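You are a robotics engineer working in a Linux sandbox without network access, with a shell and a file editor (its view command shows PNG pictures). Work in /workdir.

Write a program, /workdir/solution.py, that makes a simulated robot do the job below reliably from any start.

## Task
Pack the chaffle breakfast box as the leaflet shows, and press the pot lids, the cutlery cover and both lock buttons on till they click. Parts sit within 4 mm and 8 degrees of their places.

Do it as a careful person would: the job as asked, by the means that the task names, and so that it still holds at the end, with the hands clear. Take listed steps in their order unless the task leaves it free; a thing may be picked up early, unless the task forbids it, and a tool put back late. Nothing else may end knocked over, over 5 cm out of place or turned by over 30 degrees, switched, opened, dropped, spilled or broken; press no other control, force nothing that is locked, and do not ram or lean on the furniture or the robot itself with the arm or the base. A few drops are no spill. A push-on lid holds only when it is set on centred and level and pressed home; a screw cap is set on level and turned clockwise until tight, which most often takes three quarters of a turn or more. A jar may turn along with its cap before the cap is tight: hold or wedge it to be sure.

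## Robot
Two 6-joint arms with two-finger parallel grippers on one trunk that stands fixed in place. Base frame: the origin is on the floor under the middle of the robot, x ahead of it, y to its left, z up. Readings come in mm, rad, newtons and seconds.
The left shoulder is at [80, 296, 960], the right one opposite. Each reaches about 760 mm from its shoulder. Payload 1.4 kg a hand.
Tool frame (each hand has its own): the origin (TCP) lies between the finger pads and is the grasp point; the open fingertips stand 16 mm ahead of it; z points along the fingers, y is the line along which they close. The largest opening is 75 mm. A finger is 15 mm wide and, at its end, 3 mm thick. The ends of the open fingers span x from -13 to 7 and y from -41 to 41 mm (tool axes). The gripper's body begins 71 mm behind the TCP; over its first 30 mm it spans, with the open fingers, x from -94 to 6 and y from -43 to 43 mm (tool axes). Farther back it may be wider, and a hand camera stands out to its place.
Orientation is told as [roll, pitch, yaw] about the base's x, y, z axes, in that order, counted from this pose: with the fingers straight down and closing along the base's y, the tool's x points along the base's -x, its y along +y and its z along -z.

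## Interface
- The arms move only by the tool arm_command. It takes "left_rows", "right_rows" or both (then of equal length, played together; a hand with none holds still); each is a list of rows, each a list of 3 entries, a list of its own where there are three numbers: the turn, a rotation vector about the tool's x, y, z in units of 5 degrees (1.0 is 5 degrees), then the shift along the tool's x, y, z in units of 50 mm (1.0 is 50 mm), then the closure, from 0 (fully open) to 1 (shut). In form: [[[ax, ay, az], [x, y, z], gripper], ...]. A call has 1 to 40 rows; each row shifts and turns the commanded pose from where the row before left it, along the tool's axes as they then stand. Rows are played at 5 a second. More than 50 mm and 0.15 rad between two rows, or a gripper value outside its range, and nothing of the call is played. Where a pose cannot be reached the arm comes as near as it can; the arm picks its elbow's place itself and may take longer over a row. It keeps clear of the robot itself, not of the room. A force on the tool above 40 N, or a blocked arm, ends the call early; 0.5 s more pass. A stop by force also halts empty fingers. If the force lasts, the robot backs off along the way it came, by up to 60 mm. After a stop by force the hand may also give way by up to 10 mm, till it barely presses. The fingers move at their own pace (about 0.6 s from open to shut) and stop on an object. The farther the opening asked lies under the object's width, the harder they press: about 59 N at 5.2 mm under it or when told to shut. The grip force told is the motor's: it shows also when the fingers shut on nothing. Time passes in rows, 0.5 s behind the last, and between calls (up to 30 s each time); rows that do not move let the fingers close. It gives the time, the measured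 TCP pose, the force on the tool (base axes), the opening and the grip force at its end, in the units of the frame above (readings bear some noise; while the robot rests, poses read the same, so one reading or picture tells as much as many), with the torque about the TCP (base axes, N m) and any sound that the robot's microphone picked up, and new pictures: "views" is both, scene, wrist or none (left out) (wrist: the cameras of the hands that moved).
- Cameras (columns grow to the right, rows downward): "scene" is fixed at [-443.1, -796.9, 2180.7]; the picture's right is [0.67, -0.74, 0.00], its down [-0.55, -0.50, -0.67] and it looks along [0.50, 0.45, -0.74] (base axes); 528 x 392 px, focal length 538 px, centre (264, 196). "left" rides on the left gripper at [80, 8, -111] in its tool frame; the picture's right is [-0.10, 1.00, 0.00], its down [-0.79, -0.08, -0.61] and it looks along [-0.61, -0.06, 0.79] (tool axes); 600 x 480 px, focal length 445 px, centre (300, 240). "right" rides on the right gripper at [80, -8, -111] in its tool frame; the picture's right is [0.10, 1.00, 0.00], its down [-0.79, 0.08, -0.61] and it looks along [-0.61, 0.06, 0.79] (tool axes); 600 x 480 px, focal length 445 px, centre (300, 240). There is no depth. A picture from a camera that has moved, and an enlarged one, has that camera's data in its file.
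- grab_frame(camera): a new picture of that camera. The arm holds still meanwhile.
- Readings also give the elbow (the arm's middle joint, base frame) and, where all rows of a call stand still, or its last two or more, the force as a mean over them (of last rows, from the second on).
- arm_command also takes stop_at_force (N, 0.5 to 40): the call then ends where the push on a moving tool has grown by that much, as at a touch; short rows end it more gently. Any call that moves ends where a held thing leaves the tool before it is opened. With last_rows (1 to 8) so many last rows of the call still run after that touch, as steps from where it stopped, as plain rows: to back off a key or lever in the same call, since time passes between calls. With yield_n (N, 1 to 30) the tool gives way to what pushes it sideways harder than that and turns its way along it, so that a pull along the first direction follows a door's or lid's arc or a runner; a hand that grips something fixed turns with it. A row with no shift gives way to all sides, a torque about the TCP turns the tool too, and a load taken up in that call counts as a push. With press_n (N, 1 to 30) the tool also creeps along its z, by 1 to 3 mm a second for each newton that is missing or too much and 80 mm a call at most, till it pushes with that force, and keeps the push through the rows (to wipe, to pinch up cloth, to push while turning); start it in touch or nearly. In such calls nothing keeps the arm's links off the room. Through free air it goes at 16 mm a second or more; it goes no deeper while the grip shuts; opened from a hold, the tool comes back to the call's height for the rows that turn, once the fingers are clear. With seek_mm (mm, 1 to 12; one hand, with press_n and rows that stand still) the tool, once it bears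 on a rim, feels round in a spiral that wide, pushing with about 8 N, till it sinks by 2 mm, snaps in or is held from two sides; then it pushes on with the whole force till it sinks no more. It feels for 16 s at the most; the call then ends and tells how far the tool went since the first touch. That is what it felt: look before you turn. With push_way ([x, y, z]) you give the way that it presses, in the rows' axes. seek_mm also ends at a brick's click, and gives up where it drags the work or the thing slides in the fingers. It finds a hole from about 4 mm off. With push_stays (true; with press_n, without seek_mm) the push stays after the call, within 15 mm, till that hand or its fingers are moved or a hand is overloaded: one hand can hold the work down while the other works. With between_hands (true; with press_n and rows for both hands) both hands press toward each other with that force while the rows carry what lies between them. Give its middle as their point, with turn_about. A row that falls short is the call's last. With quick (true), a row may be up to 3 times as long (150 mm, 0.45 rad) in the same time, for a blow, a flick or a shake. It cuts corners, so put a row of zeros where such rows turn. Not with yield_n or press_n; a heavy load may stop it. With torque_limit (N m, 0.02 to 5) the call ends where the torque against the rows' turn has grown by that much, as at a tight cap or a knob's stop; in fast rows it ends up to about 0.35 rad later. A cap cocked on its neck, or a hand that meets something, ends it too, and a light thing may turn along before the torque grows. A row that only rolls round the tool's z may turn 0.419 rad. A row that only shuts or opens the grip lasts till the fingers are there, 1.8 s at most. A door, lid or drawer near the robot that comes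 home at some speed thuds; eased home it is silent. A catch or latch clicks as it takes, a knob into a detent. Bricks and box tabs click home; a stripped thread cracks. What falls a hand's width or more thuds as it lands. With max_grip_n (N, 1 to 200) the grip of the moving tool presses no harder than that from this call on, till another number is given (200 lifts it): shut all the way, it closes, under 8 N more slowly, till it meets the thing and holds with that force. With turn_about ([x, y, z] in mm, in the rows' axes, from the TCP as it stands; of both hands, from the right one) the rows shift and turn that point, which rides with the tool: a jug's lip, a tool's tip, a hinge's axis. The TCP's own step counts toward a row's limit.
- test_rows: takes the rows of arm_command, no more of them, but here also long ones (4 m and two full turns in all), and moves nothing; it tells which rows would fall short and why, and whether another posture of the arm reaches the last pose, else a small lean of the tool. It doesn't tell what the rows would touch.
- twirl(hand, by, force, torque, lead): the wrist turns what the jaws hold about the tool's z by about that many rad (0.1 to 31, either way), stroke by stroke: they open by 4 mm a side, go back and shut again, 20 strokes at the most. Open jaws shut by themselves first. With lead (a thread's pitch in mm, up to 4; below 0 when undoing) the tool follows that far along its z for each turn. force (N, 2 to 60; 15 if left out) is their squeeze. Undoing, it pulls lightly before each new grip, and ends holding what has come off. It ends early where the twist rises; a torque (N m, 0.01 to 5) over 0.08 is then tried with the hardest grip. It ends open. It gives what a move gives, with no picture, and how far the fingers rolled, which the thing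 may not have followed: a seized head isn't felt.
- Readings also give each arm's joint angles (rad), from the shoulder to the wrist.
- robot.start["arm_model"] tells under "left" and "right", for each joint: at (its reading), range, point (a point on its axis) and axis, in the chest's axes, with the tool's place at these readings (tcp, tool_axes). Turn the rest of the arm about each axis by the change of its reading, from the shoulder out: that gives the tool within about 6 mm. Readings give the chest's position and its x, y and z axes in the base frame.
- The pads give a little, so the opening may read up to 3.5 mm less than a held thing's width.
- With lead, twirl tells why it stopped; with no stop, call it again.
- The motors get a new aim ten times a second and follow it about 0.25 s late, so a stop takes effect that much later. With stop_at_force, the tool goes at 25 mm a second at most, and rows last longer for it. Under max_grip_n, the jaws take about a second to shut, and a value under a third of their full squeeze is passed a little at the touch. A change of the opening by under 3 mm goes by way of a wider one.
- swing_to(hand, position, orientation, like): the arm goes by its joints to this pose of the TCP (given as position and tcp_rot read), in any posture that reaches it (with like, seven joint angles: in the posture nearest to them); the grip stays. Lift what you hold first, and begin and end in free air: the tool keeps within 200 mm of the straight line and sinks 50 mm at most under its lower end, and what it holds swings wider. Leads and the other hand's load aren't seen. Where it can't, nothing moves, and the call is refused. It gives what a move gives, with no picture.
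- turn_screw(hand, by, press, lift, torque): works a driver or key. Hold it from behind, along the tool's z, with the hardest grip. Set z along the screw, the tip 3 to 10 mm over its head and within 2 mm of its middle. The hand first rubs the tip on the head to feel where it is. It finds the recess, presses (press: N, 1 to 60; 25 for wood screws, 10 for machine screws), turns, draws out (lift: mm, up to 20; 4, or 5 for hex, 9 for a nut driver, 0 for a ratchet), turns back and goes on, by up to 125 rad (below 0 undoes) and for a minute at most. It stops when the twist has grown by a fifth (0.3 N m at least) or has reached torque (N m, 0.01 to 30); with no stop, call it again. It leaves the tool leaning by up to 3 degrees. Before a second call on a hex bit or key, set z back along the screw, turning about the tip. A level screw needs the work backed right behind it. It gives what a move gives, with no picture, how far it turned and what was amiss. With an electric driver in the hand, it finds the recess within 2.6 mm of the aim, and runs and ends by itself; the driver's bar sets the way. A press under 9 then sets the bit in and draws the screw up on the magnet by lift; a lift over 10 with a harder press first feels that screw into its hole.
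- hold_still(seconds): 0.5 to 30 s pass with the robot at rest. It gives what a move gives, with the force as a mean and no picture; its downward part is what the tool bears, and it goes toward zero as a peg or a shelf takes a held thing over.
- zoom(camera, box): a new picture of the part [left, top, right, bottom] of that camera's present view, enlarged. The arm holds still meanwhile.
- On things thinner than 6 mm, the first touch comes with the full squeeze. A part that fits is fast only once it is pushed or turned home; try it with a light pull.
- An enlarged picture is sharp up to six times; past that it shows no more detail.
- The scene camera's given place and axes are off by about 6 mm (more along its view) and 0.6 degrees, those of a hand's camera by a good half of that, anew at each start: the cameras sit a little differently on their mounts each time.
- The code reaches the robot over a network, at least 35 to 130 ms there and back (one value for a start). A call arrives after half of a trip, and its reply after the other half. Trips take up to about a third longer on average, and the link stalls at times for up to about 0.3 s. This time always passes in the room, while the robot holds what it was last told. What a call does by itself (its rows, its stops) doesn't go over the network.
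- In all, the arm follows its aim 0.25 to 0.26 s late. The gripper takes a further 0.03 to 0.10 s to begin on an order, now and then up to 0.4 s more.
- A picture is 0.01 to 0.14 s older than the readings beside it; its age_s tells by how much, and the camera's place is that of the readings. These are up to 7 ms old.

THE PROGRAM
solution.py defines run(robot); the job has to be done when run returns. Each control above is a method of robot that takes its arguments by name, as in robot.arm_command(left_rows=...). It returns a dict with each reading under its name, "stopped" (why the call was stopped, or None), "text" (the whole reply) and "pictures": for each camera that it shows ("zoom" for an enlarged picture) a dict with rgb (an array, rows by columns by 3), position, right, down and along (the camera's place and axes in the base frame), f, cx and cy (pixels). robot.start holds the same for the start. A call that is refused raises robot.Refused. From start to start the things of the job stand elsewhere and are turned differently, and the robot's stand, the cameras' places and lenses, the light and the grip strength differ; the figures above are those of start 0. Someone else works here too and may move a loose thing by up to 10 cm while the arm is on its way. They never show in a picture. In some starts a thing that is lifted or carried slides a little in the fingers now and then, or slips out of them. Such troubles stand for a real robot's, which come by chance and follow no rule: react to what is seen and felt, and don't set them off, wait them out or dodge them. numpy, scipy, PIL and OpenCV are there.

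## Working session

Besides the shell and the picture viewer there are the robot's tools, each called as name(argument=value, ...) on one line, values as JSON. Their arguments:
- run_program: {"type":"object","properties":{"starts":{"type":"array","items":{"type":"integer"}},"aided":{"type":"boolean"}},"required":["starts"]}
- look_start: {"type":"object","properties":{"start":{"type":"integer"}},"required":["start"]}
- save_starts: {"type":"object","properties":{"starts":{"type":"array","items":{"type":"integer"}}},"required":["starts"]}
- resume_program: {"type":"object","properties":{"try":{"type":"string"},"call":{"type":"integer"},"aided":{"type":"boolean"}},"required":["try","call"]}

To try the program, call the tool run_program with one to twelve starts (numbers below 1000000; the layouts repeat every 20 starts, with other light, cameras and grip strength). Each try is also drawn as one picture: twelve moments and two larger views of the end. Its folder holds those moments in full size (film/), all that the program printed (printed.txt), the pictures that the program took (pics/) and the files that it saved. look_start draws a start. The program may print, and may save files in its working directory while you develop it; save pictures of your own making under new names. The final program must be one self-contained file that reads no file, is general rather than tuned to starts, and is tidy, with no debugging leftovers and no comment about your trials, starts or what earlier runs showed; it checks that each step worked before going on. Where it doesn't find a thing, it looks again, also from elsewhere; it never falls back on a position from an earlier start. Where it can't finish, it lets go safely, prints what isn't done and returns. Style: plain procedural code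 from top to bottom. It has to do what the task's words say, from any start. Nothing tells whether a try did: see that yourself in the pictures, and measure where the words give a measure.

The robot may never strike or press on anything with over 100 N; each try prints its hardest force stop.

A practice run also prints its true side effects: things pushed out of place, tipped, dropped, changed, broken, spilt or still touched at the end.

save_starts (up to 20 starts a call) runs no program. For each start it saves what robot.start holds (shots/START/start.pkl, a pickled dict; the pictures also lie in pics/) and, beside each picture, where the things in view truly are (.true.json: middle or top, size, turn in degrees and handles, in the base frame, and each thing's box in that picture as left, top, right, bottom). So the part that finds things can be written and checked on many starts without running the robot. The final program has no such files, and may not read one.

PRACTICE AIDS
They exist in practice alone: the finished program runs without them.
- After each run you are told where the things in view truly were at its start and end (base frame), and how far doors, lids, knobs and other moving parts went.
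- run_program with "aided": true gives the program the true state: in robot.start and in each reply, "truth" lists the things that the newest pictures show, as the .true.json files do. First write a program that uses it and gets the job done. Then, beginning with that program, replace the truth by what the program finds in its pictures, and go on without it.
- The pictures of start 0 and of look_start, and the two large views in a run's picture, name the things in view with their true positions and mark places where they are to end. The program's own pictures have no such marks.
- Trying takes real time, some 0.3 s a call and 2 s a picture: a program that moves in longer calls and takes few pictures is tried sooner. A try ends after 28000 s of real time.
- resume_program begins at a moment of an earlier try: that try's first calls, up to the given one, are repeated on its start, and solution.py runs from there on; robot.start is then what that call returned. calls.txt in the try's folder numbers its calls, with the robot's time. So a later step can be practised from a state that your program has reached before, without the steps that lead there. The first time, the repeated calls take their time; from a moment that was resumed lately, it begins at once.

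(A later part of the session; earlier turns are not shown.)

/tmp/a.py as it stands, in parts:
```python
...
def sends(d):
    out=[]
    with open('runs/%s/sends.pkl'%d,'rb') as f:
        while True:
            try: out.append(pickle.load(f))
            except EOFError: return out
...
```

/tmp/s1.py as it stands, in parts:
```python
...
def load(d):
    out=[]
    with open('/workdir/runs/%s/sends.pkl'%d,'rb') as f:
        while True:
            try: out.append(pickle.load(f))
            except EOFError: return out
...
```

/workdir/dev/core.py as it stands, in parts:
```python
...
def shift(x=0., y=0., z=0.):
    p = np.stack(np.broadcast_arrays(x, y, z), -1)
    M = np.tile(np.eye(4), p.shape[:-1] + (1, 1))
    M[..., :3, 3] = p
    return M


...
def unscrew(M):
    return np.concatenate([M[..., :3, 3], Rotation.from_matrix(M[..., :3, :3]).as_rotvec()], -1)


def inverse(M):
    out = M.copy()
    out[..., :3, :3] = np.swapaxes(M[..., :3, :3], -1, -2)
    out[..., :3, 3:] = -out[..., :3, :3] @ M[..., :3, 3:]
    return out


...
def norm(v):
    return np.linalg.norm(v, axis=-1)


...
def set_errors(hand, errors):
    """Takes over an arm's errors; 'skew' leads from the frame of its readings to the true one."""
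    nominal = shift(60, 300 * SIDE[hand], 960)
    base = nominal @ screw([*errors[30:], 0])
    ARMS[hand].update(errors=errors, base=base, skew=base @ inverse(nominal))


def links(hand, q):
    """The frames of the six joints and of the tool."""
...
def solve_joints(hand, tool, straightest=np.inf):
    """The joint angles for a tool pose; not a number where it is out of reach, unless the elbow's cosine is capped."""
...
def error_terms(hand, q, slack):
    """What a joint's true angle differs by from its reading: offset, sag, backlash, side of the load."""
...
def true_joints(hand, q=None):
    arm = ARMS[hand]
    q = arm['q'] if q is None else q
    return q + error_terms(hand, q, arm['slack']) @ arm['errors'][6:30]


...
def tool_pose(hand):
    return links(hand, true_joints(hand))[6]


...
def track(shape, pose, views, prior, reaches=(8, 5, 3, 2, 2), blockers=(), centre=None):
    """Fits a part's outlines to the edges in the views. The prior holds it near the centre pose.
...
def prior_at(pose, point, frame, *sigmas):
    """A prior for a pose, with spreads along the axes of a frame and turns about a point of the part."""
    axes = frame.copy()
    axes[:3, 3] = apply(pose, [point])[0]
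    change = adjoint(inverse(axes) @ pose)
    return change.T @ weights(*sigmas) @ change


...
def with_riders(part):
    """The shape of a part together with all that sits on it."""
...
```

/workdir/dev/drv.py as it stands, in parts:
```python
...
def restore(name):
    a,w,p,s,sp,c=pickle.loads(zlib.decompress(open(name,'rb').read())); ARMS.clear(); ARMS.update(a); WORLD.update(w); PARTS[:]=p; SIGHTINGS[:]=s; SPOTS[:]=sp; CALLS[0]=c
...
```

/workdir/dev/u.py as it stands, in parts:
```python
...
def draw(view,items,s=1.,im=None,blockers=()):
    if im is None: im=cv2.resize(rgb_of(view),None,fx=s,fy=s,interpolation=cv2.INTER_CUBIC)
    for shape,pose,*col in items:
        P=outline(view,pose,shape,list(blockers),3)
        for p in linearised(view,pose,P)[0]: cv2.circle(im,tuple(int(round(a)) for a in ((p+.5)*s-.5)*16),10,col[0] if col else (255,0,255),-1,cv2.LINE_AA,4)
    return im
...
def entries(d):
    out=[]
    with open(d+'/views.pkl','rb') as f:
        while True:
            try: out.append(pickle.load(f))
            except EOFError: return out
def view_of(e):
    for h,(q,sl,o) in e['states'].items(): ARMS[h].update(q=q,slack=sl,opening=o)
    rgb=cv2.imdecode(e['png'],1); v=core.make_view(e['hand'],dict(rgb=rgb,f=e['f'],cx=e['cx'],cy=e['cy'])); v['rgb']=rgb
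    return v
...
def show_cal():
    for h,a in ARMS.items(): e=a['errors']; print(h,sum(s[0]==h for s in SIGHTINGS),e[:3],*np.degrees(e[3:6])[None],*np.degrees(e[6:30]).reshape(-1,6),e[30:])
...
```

View /tmp/m1.png

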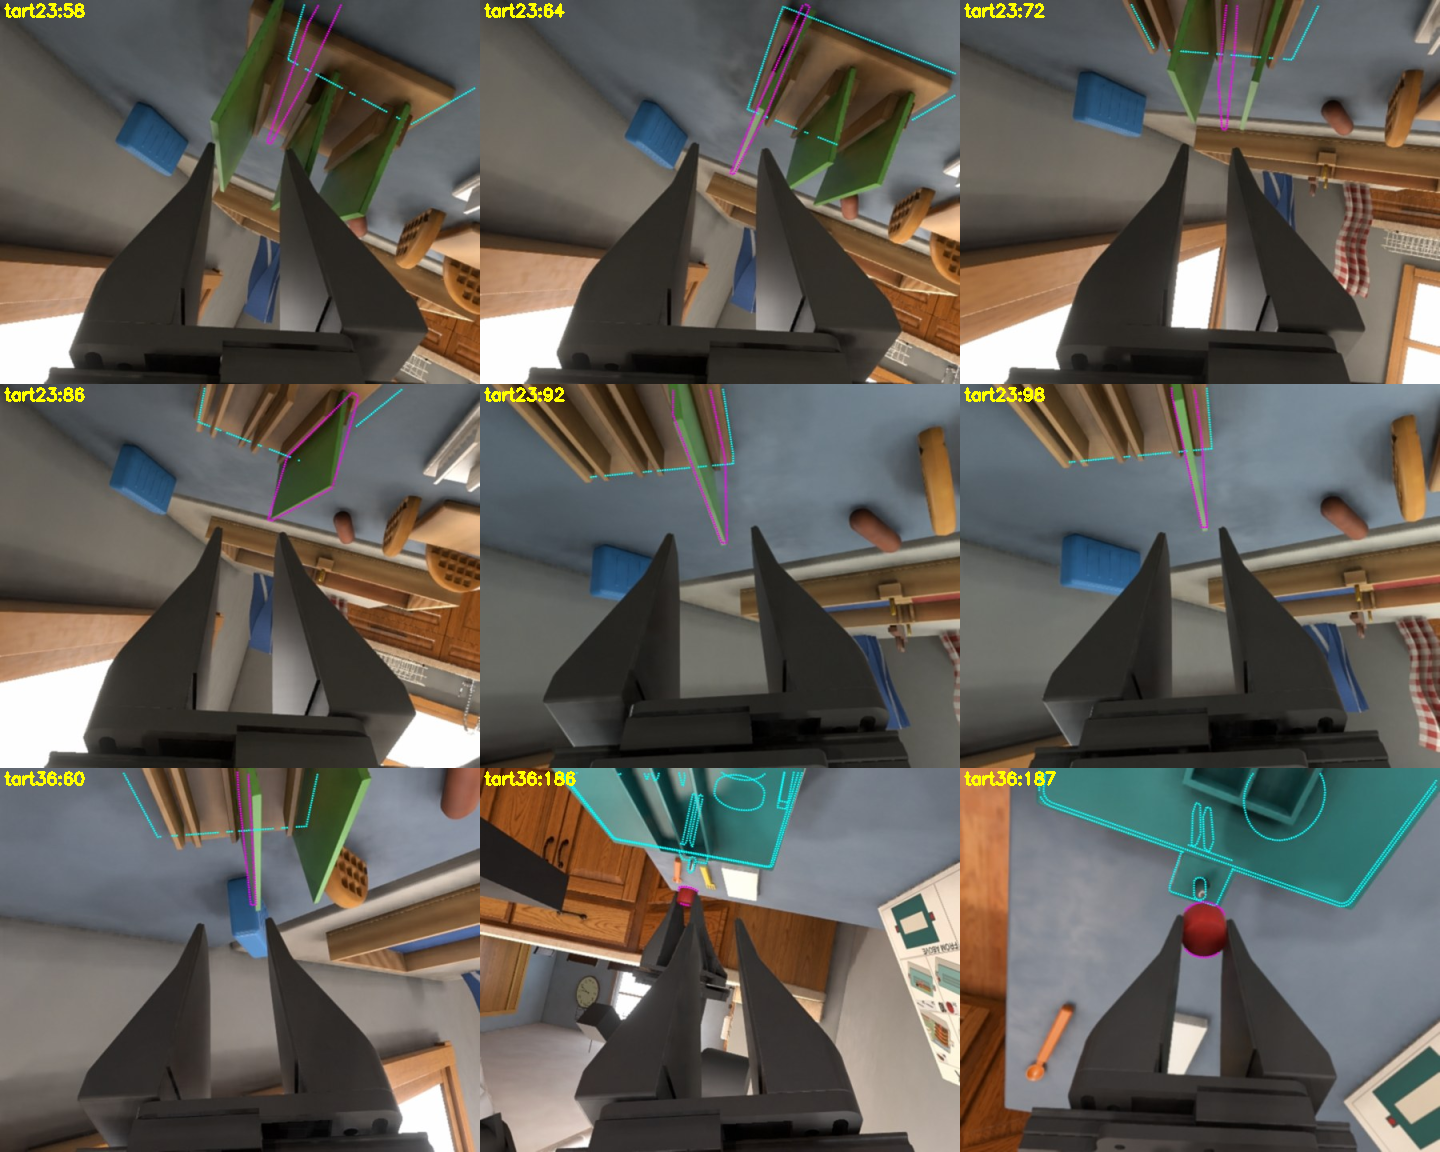

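View /tmp/m.png

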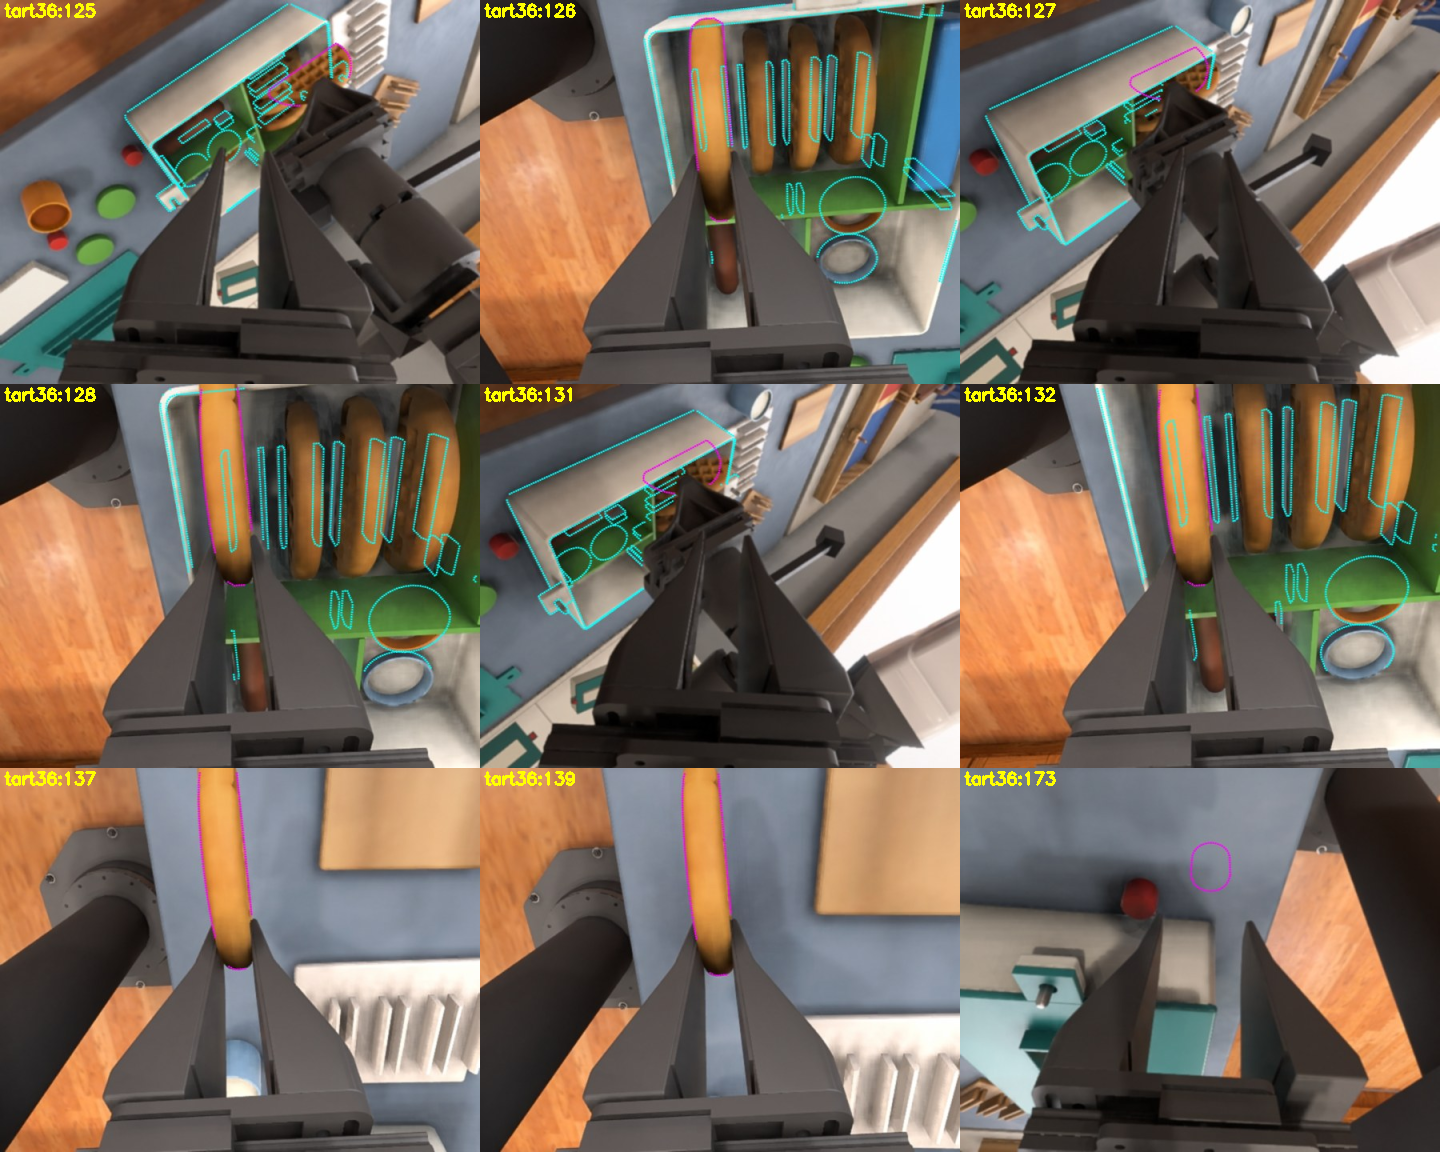

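```bash
cd /workdir; cat /tmp/s1.py; cat > /tmp/s2.py <<'E'
import sys; sys.path.insert(0,'/workdir/dev')
import drv; from drv import *
restore('/workdir/ck/23_407.1.ck')
for h,a in ARMS.items(): set_errors(h,a['errors'])
show_cal()
E=entries('/workdir/runs/022_start23')
for i in (58,64,72,86):
    e=E[i]; q,sl,o=e['states'][e['hand']]; print(i,e['t'],e['hand'],q,sl,links(e['hand'],q)[6][:3,3], 'torq',np.diag(error_terms(e['hand'],q,sl)[:,6:12]))
f=open('/workdir/runs/022_start23/sends.pkl','rb'); S=[]
while True:
    try: S.append(pickle.load(f))
    except EOFError: break
for i in (58,64):
    q=E[i]['states']['right'][0]
    k=min(range(len(S)),key=lambda k:norm(S[k][4]-q))
    for s in S[k-1:k+2]: print(s[0],'q0',s[1],'aim',s[3],'q',s[4],'aim-q deg',(s[3]-s[4])/DEG,s[5],s[6:])
E
python3 /tmp/s2.py; grep -n "^2[01][0-9]\b\|^ *2[01][0-9]" runs/022_start23/calls.txt | sed -n 5,14p | cut -c1-200; ls runs/022_start23/pics | head -5
```

```text
import sys,pickle; sys.path.insert(0,'/workdir/dev')
from u import *
def load(d):
    out=[]
    with open('/workdir/runs/%s/sends.pkl'%d,'rb') as f:
        while True:
            try: out.append(pickle.load(f))
            except EOFError: return out
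if __name__=='__main__':
    S=load(sys.argv[1])
    for i,(h,q0,a0,aim,q,F,c1,c2,p) in enumerate(S):
        if int(sys.argv[2])<=i<=int(sys.argv[3]): print(i,h,c1,c2,p,'q',(q/DEG).round(1),'aim-q',((aim-q)/DEG).round(2))
left 18 [ 2.    0.98 -1.26] [-0.12  0.08  0.18] [ 0.58  0.2   0.03 -0.78  2.28 -3.09] [0.   0.04 0.02 0.31 0.35 0.  ] [-0.1  -0.01  0.01  0.   -0.04 -0.06] [0.   0.   0.   0.05 0.1  0.  ] [-9.9  -1.84 -1.87 -0.   -0.02]
right 15 [-3.67  0.42  4.01] [-0.24 -0.08 -0.06] [ 0.38  0.3  -0.08  3.99  0.92  1.27] [0.   0.03 0.02 0.34 0.16 0.  ] [-0.06 -0.    0.   -0.01 -0.03 -0.05] [ 0.    0.   -0.    0.06  0.12  0.  ] [ 9.42  1.83 -4.55  0.   -0.01]
58 323.1 right [ 0.66  1.29  0.54  0.31  1.34 -0.72] [-1.  1. -1. -1. -1.  1.] [626.62 146.87 871.42] torq [ 0.09 13.63  5.85  1.13  0.05 -0.  ]
64 346.0 right [ 0.59  1.28  0.55  0.43  1.27 -0.75] [ 1.  1. -1. -1. -1. -1.] [631.58 107.09 858.82] torq [ 0.08 13.5   5.76  1.03  0.07  0.  ]
72 415.5 right [ 0.65  1.24  0.66  0.29  1.19 -0.39] [ 1.  1. -1. -1.  1.  1.] [593.16 153.89 859.91] torq [ 0.09 13.44  5.79  1.08  0.09  0.  ]
86 505.3 right [ 0.59  1.11  0.81  0.35  1.14 -0.67] [-1.  1. -1. -1. -1. -1.] [598.53 112.26 878.22] torq [ 0.08 12.94  5.72  1.01  0.11  0.  ]
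right q0 [ 0.82  0.44  1.9   0.61  1.65 -0.94] aim [ 0.83  0.43  1.91  0.61  1.66 -0.94] q [ 0.82  0.43  1.91  0.61  1.65 -0.94] aim-q deg [ 0.12 -0.32  0.15 -0.1   0.35  0.08] [ 1.   1.  -0.6] ('grip', 'grab', None)
right q0 [ 0.82  0.43  1.91  0.61  1.65 -0.94] aim [ 0.66  1.34  0.48  0.37  1.35 -0.71] q [ 0.66  1.29  0.54  0.31  1.34 -0.72] aim-q deg [-0.09  2.61 -3.74  3.4   0.07  0.18] [4.6 3.9 0.5] ('travel', 'look_from', None)
left q0 [-0.54  0.12  1.8   1.13  1.54  0.07] aim [0.06 0.56 1.08 1.45 1.53 0.46] q [0.06 0.55 1.1  1.45 1.53 0.46] aim-q deg [-0.11  0.78 -0.8   0.25 -0.05  0.04] [-8.5  1.2 -3.1] ('travel', 'look_from', None)
right q0 [-0.56  0.06  1.86  1.06  1.56 -0.03] aim [-0.57  0.04  1.87  1.06  1.56 -0.03] q [-0.56  0.06  1.86  1.06  1.55 -0.03] aim-q deg [-0.45 -0.83  0.67  0.08  0.33 -0.21] [1.2 0.4 0.2] ('grip', 'grab', None)
right q0 [-0.56  0.06  1.86  1.06  1.55 -0.03] aim [ 0.6   1.31  0.47  0.46  1.27 -0.75] q [ 0.59  1.28  0.55  0.43  1.27 -0.75] aim-q deg [ 0.17  1.67 -4.49  1.36  0.15  0.07] [-7.3 -3.2 -1.4] ('travel', 'look_from', None)
right q0 [ 0.59  1.28  0.55  0.43  1.27 -0.75] aim [ 0.53  1.33  0.58  0.16  0.92 -0.46] q [ 0.54  1.33  0.58  0.15  0.92 -0.46] aim-q deg [-0.19  0.19 -0.29  0.46 -0.2  -0.15] [10.4  5.8 -1.1] ('travel', 'grab', None)
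204:204 315.4 s arm_command
205:205 316.7 s arm_command
206:206 318.1 s arm_command
207:207 318.2 s grab_frame
208:208 320.6 s arm_command
209:209 323.1 s arm_command
210:210 323.3 s grab_frame
211:211 326.0 s arm_command
212:212 326.1 s grab_frame
213:213 327.9 s arm_command
000_left.json
000_left.png
000_right.json
000_right.png
000_scene.json
```

```bash
cd /workdir; cat > /tmp/s3.py <<'E'
import sys; sys.path.insert(0,'/workdir/dev')
import drv; from drv import *
restore('/workdir/ck/23_129.0.ck'); P=[dict(p) for p in PARTS]
stand=[p for p in PARTS if p['kind']=='stand'][0]; shape=with_riders(stand); S0=stand['pose']
E=entries('/workdir/runs/022_start23')
for h,a in ARMS.items(): set_errors(h,a['errors'])
ims=[]
for i in (58,64):
    v=view_of(E[i]); best=None
    for k in range(60):
        st=shift(*RANDOM.normal(size=3)*12)@S0
        f=track(shape,st,[v],prior_at(st,shape['middle'],np.eye(4),20,20,20,3,3,3),(20,14,10,7,5,3,2,2))
        if best is None or f[2]>best[2]: best=f
    # camera displacement implied
    M=S0@inverse(best[0]); T=tool_pose('right'); q=true_joints('right'); q2=solve_joints('right',M@T,0.9999)
    print(i,best[2],best[3],'tool moved',((M@T)-T)[:3,3],unscrew(M)[3:]/DEG,'dq',(q2-q)/DEG)
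    ims.append(draw(v,[(shape,best[0])]))
cv2.imwrite('/tmp/m.png',np.hstack(ims)[...,::-1])
E
python3 /tmp/s3.py; grep -h age_s -r runs/022_start23/pics/*.json | head -0; ls runs/022_start23/pics | wc -l; cat runs/022_start23/pics/$(ls runs/022_start23/pics | grep json | sed -n 62p)
```

```text
58 0.4176107565199991 271 tool moved [-15.98  -9.33 -32.2 ] [-3.12  3.83  0.01] dq [ 0.29 -0.92  5.94 -0.1   0.22  0.12]
64 0.528583689512184 300 tool moved [-6.88 -1.83 -2.71] [ 1.02 -0.54 -0.27] dq [ 0.16 -5.37 12.01 -7.86 -0.05  0.72]
504
{"position": [383.7, -199.8, 922.9], "right": [0.9969, -0.0424, 0.0664], "down": [-0.0753, -0.7614, 0.6438], "along": [0.0232, -0.6468, -0.7623], "f": 445.2, "cx": 300.0, "cy": 240.0, "age_s": 0.03}
```

```bash
cd /workdir; ls runs/022_start23/pics | grep json | sed -n 58,70p | while read f; do echo $f $(cat runs/022_start23/pics/$f); done; python3 - <<'E'
import sys; sys.path.insert(0,'/tmp'); sys.path.insert(0,'/workdir/dev')
from s1 import *
np.set_printoptions(precision=4)
E=entries('/workdir/runs/022_start23'); S=load('022_start23')
for i in (58,64):
    q=E[i]['states']['right'][0]
    k=min(range(len(S)),key=lambda k:norm(S[k][4]-q)); print(q,S[k][4],S[k][3])
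# statistics: difference between end-of-send reading and picture reading
import glob
for run in sorted(glob.glob('/workdir/runs/022_*')):
    E=entries(run); S=load(run.split('/')[-1]); Q=np.array([s[4] for s in S]); out=[]
    for i,e in enumerate(E):
        q=e['states'][e['hand']][0]; k=norm(Q-q).argmin(); d=abs(Q[k]-q).max()/DEG; l=abs(S[k][3]-S[k][4]).max()/DEG
        if d>0.15 or l>2.2 and S[k][6]=='travel': out.append('%d:%.1f/%.1f/e%.2f'%(i,d,l,q[2]))
    print(run[-7:],len(E),out)
E
sed -n 41,62p src/e_vision.py
```

```text
1102_left.json {"position": [139.9, 155.1, 971.4], "right": [0.5087, 0.7507, -0.4213], "down": [0.4018, 0.2258, 0.8875], "along": [0.7614, -0.6208, -0.1868], "f": 445.2, "cx": 300.0, "cy": 240.0, "age_s": 0.051}
1103_right.json {"position": [402.6, -110.8, 977.0], "right": [-0.995, -0.0991, -0.0019], "down": [-0.0905, 0.8997, 0.4271], "along": [-0.0406, 0.4251, -0.9043], "f": 445.2, "cx": 300.0, "cy": 240.0, "age_s": 0.029}
1114_left.json {"position": [139.8, 155.1, 971.3], "right": [0.5087, 0.7507, -0.4215], "down": [0.4019, 0.2258, 0.8874], "along": [0.7613, -0.6208, -0.1868], "f": 445.2, "cx": 300.0, "cy": 240.0, "age_s": 0.024}
1115_right.json {"position": [400.2, -112.3, 981.3], "right": [-0.9953, -0.095, -0.0197], "down": [-0.0937, 0.8894, 0.4473], "along": [-0.025, 0.447, -0.8942], "f": 445.2, "cx": 300.0, "cy": 240.0, "age_s": 0.022}
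111_right.json {"position": [383.7, -199.8, 922.9], "right": [0.9969, -0.0424, 0.0664], "down": [-0.0753, -0.7614, 0.6438], "along": [0.0232, -0.6468, -0.7623], "f": 445.2, "cx": 300.0, "cy": 240.0, "age_s": 0.03}
1127_left.json {"position": [139.8, 155.1, 971.3], "right": [0.5087, 0.7506, -0.4216], "down": [0.402, 0.2259, 0.8874], "along": [0.7613, -0.6208, -0.1868], "f": 445.2, "cx": 300.0, "cy": 240.0, "age_s": 0.035}
1128_right.json {"position": [400.1, -110.7, 979.6], "right": [-0.9953, -0.097, -0.0057], "down": [-0.0897, 0.8943, 0.4385], "along": [-0.0375, 0.4369, -0.8987], "f": 445.2, "cx": 300.0, "cy": 240.0, "age_s": 0.046}
1139_left.json {"position": [139.7, 155.1, 971.3], "right": [0.5086, 0.7506, -0.4217], "down": [0.402, 0.226, 0.8873], "along": [0.7613, -0.6209, -0.1868], "f": 445.2, "cx": 300.0, "cy": 240.0, "age_s": 0.036}
1140_right.json {"position": [400.9, -109.0, 980.6], "right": [-0.9954, -0.0955, -0.0072], "down": [-0.0893, 0.8993, 0.4282], "along": [-0.0344, 0.4269, -0.9037], "f": 445.2, "cx": 300.0, "cy": 240.0, "age_s": 0.034}
1151_left.json {"position": [139.7, 155.1, 971.3], "right": [0.5087, 0.7505, -0.4219], "down": [0.4021, 0.2262, 0.8873], "along": [0.7613, -0.6209, -0.1867], "f": 445.2, "cx": 300.0, "cy": 240.0, "age_s": 0.044}
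1152_right.json {"position": [401.0, -109.0, 980.6], "right": [-0.9955, -0.0957, -0.003], "down": [-0.0878, 0.9008, 0.4253], "along": [-0.038, 0.4237, -0.9051], "f": 445.2, "cx": 300.0, "cy": 240.0, "age_s": 0.023}
1163_left.json {"position": [139.7, 155.1, 971.3], "right": [0.5086, 0.7504, -0.422], "down": [0.4021, 0.2263, 0.8872], "along": [0.7613, -0.6209, -0.1866], "f": 445.2, "cx": 300.0, "cy": 240.0, "age_s": 0.031}
1164_right.json {"position": [400.2, -107.8, 979.6], "right": [-0.9954, -0.0961, -0.0009], "down": [-0.0879, 0.9068, 0.4123], "along": [-0.0388, 0.4104, -0.9111], "f": 445.2, "cx": 300.0, "cy": 240.0, "age_s": 0.052}
[ 0.6619  1.2913  0.5418  0.3084  1.3446 -0.7157] [ 0.6619  1.2913  0.5418  0.3084  1.3446 -0.7157] [ 0.6603  1.3369  0.4766  0.3678  1.3459 -0.7125]
[ 0.5949  1.2761  0.5472  0.4331  1.2664 -0.7526] [ 0.5949  1.2761  0.5472  0.4331  1.2664 -0.7526] [ 0.5978  1.3053  0.4689  0.4567  1.269  -0.7513]
start23 249 ['58:0.0/3.7/e0.54', '64:0.0/4.5/e0.55', '66:0.3/0.8/e1.90', '80:0.2/0.6/e1.77', '112:0.0/2.9/e0.79', '115:0.3/0.7/e0.89', '118:0.0/4.2/e0.41', '123:0.2/0.8/e1.61', '134:0.2/0.2/e0.94', '154:0.3/1.4/e1.08', '164:0.2/0.3/e1.41', '197:0.2/0.5/e2.25', '207:0.2/0.9/e2.50', '209:0.2/0.9/e2.50']
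start27 162 ['55:0.3/1.2/e1.98', '71:0.2/1.4/e1.84', '80:0.4/1.1/e1.58', '82:0.2/0.9/e1.58', '91:0.2/0.6/e0.94', '97:0.2/0.3/e1.03', '99:0.3/0.8/e1.14', '127:0.2/1.1/e0.94', '131:0.2/0.4/e0.63', '132:0.0/3.3/e0.64', '135:0.2/1.1/e1.05', '145:0.2/0.9/e1.37', '157:0.2/1.4/e0.89']
start29 153 ['45:0.0/2.4/e1.01', '47:0.1/2.4/e1.01', '51:0.0/2.9/e0.65', '52:0.2/1.3/e1.17', '53:0.2/2.9/e0.65', '55:0.0/3.1/e0.83', '79:0.3/1.0/e1.17', '91:0.2/0.4/e1.58', '94:0.0/3.6/e0.68', '127:0.2/0.8/e1.85', '131:0.2/0.8/e1.85', '135:0.3/0.8/e1.85', '148:0.2/0.7/e1.46', '149:0.0/2.2/e0.86', '151:0.0/2.2/e1.25']
start31 206 ['47:0.2/0.7/e1.25', '49:0.0/2.4/e1.07', '58:0.1/2.5/e0.94', '59:0.2/1.3/e2.52', '72:0.2/1.3/e1.50', '73:0.2/0.5/e1.79', '78:0.3/0.8/e1.44', '89:0.2/1.7/e0.91', '91:0.2/1.5/e1.00', '96:0.2/1.2/e2.56', '101:0.2/0.4/e1.34', '107:0.4/0.8/e1.66', '108:0.2/0.5/e1.48', '114:0.2/0.3/e1.71', '139:0.2/1.5/e2.54', '151:0.2/1.2/e2.48', '169:0.2/0.8/e2.54', '185:0.2/0.8/e2.54']
start33 70 []
start36 211 ['60:0.0/2.3/e0.70', '80:0.5/0.4/e0.88', '97:0.0/3.3/e0.71', '99:0.4/1.0/e1.83', '108:0.2/1.1/e0.80', '128:0.2/2.3/e0.88', '129:0.2/0.6/e2.59', '139:0.2/2.8/e2.07', '145:0.2/1.1/e1.69', '151:0.2/0.9/e1.89', '156:0.2/0.8/e1.43', '162:0.3/0.5/e1.33', '167:0.0/2.7/e0.75', '180:0.2/1.0/e2.39', '182:0.2/1.0/e2.39', '186:0.0/3.1/e1.04']
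start38 44 ['27:0.0/2.9/e0.77', '34:0.0/3.1/e0.71', '38:0.0/2.5/e1.64', '39:0.0/6.0/e1.65', '40:0.0/7.3/e1.67', '41:0.0/4.7/e1.66', '42:0.0/5.9/e1.67', '43:0.0/3.9/e1.65']
def spread_at(pose, mm, degrees):
    """The covariance, in the base frame, of shifts and of turns about a pose's origin."""
    return adjoint(pose) @ np.linalg.inv(weights(mm, mm, mm, degrees, degrees, degrees)) @ adjoint(pose).T


def pose_view(view):
    """Sets a view's pose, and the robot in it, by the present calibration."""
    view['robot'] = []
    for hand, (q, slack, opening) in view['states'].items():
        frames = links(hand, q + error_terms(hand, q, slack) @ ARMS[hand]['errors'][6:30])
        view['robot'] += arm_solids(hand, frames, opening, hand != view['hand'])
        if hand == view['hand']:
            view['pose'] = frames[6] @ mount(hand)
    view['slop'] = spread_at(view['pose'] @ shift(z=150), 0.7, 0.15)
    view['free'] = np.pad(1 - paint(view, view['robot']), 1)
    return view


def take(hand):
    return make_view(hand, read(WORLD['robot'].grab_frame(camera=hand))['pictures'][hand])
```

View /tmp/m.png

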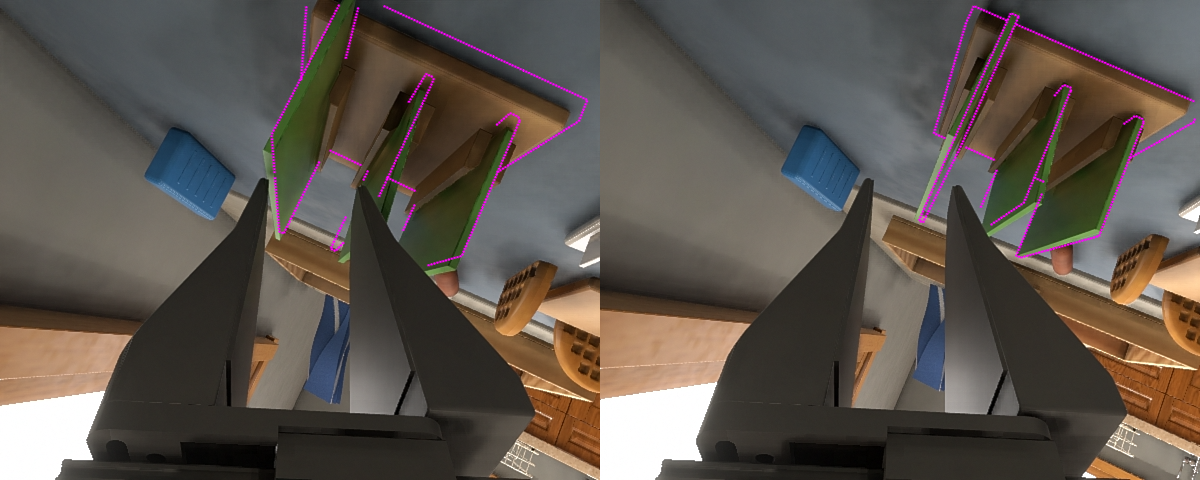

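```bash
cd /workdir; cat runs/022_start23/pics/210_*.json; echo; cat runs/022_start23/pics/224_*.json; echo; sed -n 205,213p runs/022_start23/calls.txt; head -c 1500 runs/022_start23/printed.txt
```

```text
205 316.7 s arm_command
206 318.1 s arm_command
207 318.2 s grab_frame
208 320.6 s arm_command
209 323.1 s arm_command
210 323.3 s grab_frame
211 326.0 s arm_command
212 326.1 s grab_frame
213 327.9 s arm_command
time up at 14 [(5, 'the fingers did not shut on the ice pack'), (14, 'the lid does not go in')]cat: 'runs/022_start23/pics/210_*.json': No such file or directory
cat: 'runs/022_start23/pics/224_*.json': No such file or directory
```

```bash
cd /workdir; ls runs/022_start23/pics | grep json | sort -n | sed -n 60,72p | while read f; do echo $f $(cat runs/022_start23/pics/$f); done; cat > /tmp/s3.py <<'E'
import sys; sys.path.insert(0,'/workdir/dev')
import drv; from drv import *
restore('/workdir/ck/23_129.0.ck')
E=entries('/workdir/runs/022_start23')
for h,a in ARMS.items(): set_errors(h,a['errors'])
ims=[]
for i in (58,64,72,86):
    v=view_of(E[i]); ims.append(draw(v,[(KINDS[p['kind']],p['pose']) for p in PARTS if p['kind'] in('stand','long divider','short divider','ice pack','sausage','chaffle') and (inverse(v['pose'])@p['pose'])[2,3]>60]))
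cv2.imwrite('/tmp/m.png',np.vstack([np.hstack(ims[:2]),np.hstack(ims[2:])])[...,::-1])
E
python3 /tmp/s3.py
```

```text
225_right.json {"position": [457.4, -152.6, 947.3], "right": [-0.908, -0.1809, -0.378], "down": [-0.3835, 0.7221, 0.5757], "along": [0.1688, 0.6677, -0.725], "f": 445.2, "cx": 300.0, "cy": 240.0, "age_s": 0.034}
240_right.json {"position": [348.7, -150.2, 941.0], "right": [-0.9409, -0.27, -0.2047], "down": [-0.338, 0.7063, 0.622], "along": [-0.0234, 0.6544, -0.7558], "f": 445.2, "cx": 300.0, "cy": 240.0, "age_s": 0.029}
244_right.json {"position": [580.1, 12.2, 872.2], "right": [-0.822, 0.206, -0.531], "down": [-0.5126, 0.1388, 0.8473], "along": [0.2482, 0.9687, -0.0085], "f": 445.2, "cx": 300.0, "cy": 240.0, "age_s": 0.045}
246_left.json {"position": [354.8, 230.4, 1093.9], "right": [-0.2955, 0.9537, -0.0546], "down": [0.7281, 0.2619, 0.6334], "along": [0.6185, 0.1474, -0.7719], "f": 445.2, "cx": 300.0, "cy": 240.0, "age_s": 0.056}
248_left.json {"position": [311.5, 232.5, 1090.6], "right": [-0.0359, 0.8735, -0.4856], "down": [0.6426, 0.3924, 0.6582], "along": [0.7654, -0.2884, -0.5754], "f": 445.2, "cx": 300.0, "cy": 240.0, "age_s": 0.041}
250_left.json {"position": [313.1, 150.7, 1093.8], "right": [-0.5187, 0.8522, -0.069], "down": [0.5912, 0.4159, 0.691], "along": [0.6176, 0.3176, -0.7195], "f": 445.2, "cx": 300.0, "cy": 240.0, "age_s": 0.041}
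253_left.json {"position": [367.3, 75.7, 1073.9], "right": [-0.6134, 0.7884, -0.0448], "down": [0.3396, 0.3146, 0.8864], "along": [0.713, 0.5286, -0.4608], "f": 445.2, "cx": 300.0, "cy": 240.0, "age_s": 0.034}
255_left.json {"position": [458.8, 102.0, 1055.4], "right": [-0.8956, 0.4393, -0.0706], "down": [0.2476, 0.6238, 0.7413], "along": [0.3698, 0.6464, -0.6674], "f": 445.2, "cx": 300.0, "cy": 240.0, "age_s": 0.042}
259_right.json {"position": [588.3, -27.5, 871.0], "right": [-0.8721, 0.1686, -0.4595], "down": [-0.4333, 0.1706, 0.885], "along": [0.2275, 0.9708, -0.0758], "f": 445.2, "cx": 300.0, "cy": 240.0, "age_s": 0.031}
271_right.json {"position": [600.4, -3.0, 832.1], "right": [-0.9475, 0.2236, -0.2288], "down": [-0.2746, -0.2014, 0.9403], "along": [0.1641, 0.9536, 0.2523], "f": 445.2, "cx": 300.0, "cy": 240.0, "age_s": 0.035}
276_right.json {"position": [373.8, -116.9, 967.1], "right": [-0.8524, -0.443, -0.2779], "down": [-0.3532, 0.096, 0.9306], "along": [-0.3856, 0.8914, -0.2383], "f": 445.2, "cx": 300.0, "cy": 240.0, "age_s": 0.038}
277_left.json {"position": [225.6, 248.1, 935.3], "right": [0.9279, 0.3381, 0.1576], "down": [-0.1754, 0.0227, 0.9842], "along": [0.3291, -0.9408, 0.0804], "f": 445.2, "cx": 300.0, "cy": 240.0, "age_s": 0.041}
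287_right.json {"position": [317.7, -343.6, 980.8], "right": [-0.8901, 0.142, -0.4332], "down": [-0.3515, 0.391, 0.8506], "along": [0.2902, 0.9094, -0.2982], "f": 445.2, "cx": 300.0, "cy": 240.0, "age_s": 0.049}
```

View /tmp/m.png

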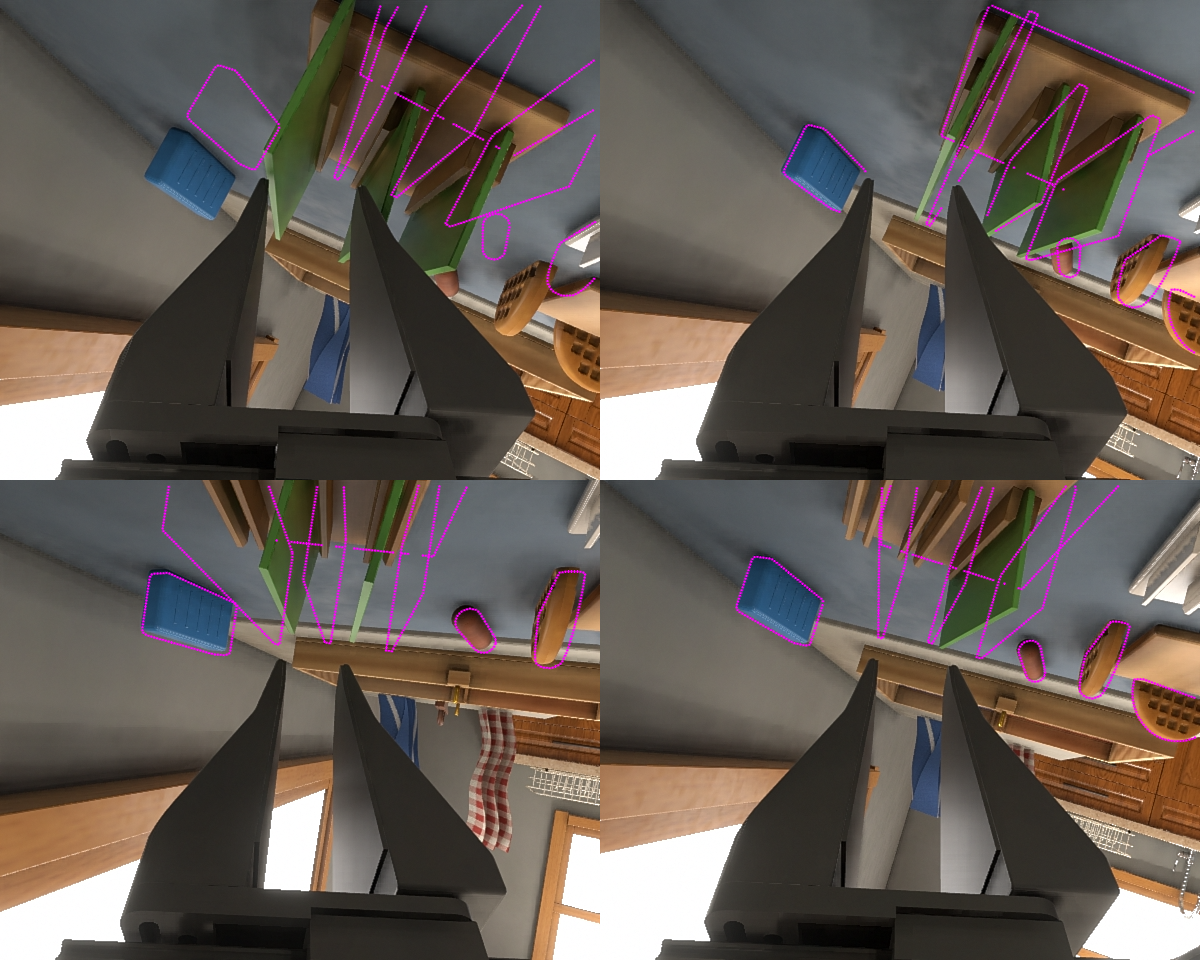

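```bash
cd /workdir; python3 - <<'E'
import cv2,numpy as np
def c(n,b): 
    im=cv2.imread('/workdir/runs/022_start36/dbg/%03d.jpg'%n); return cv2.resize(im[b[1]:b[1]+160,b[0]:b[0]+200],(600,480),interpolation=cv2.INTER_CUBIC)
def f(n): return cv2.imread('/workdir/runs/022_start36/dbg/%03d.jpg'%n)
cv2.imwrite('/tmp/m.png',np.vstack([np.hstack([c(125,(290,20)),c(127,(180,20)),c(135,(180,20))]),np.hstack([f(123),f(124),f(140)])]))
E
ls runs/022_start36/film
```

```text
00_0s.png
01_40s.png
02_92s.png
03_142s.png
04_220s.png
05_307s.png
06_478s.png
07_658s.png
08_812s.png
09_955s.png
10_1176s.png
11_1325s.png
```

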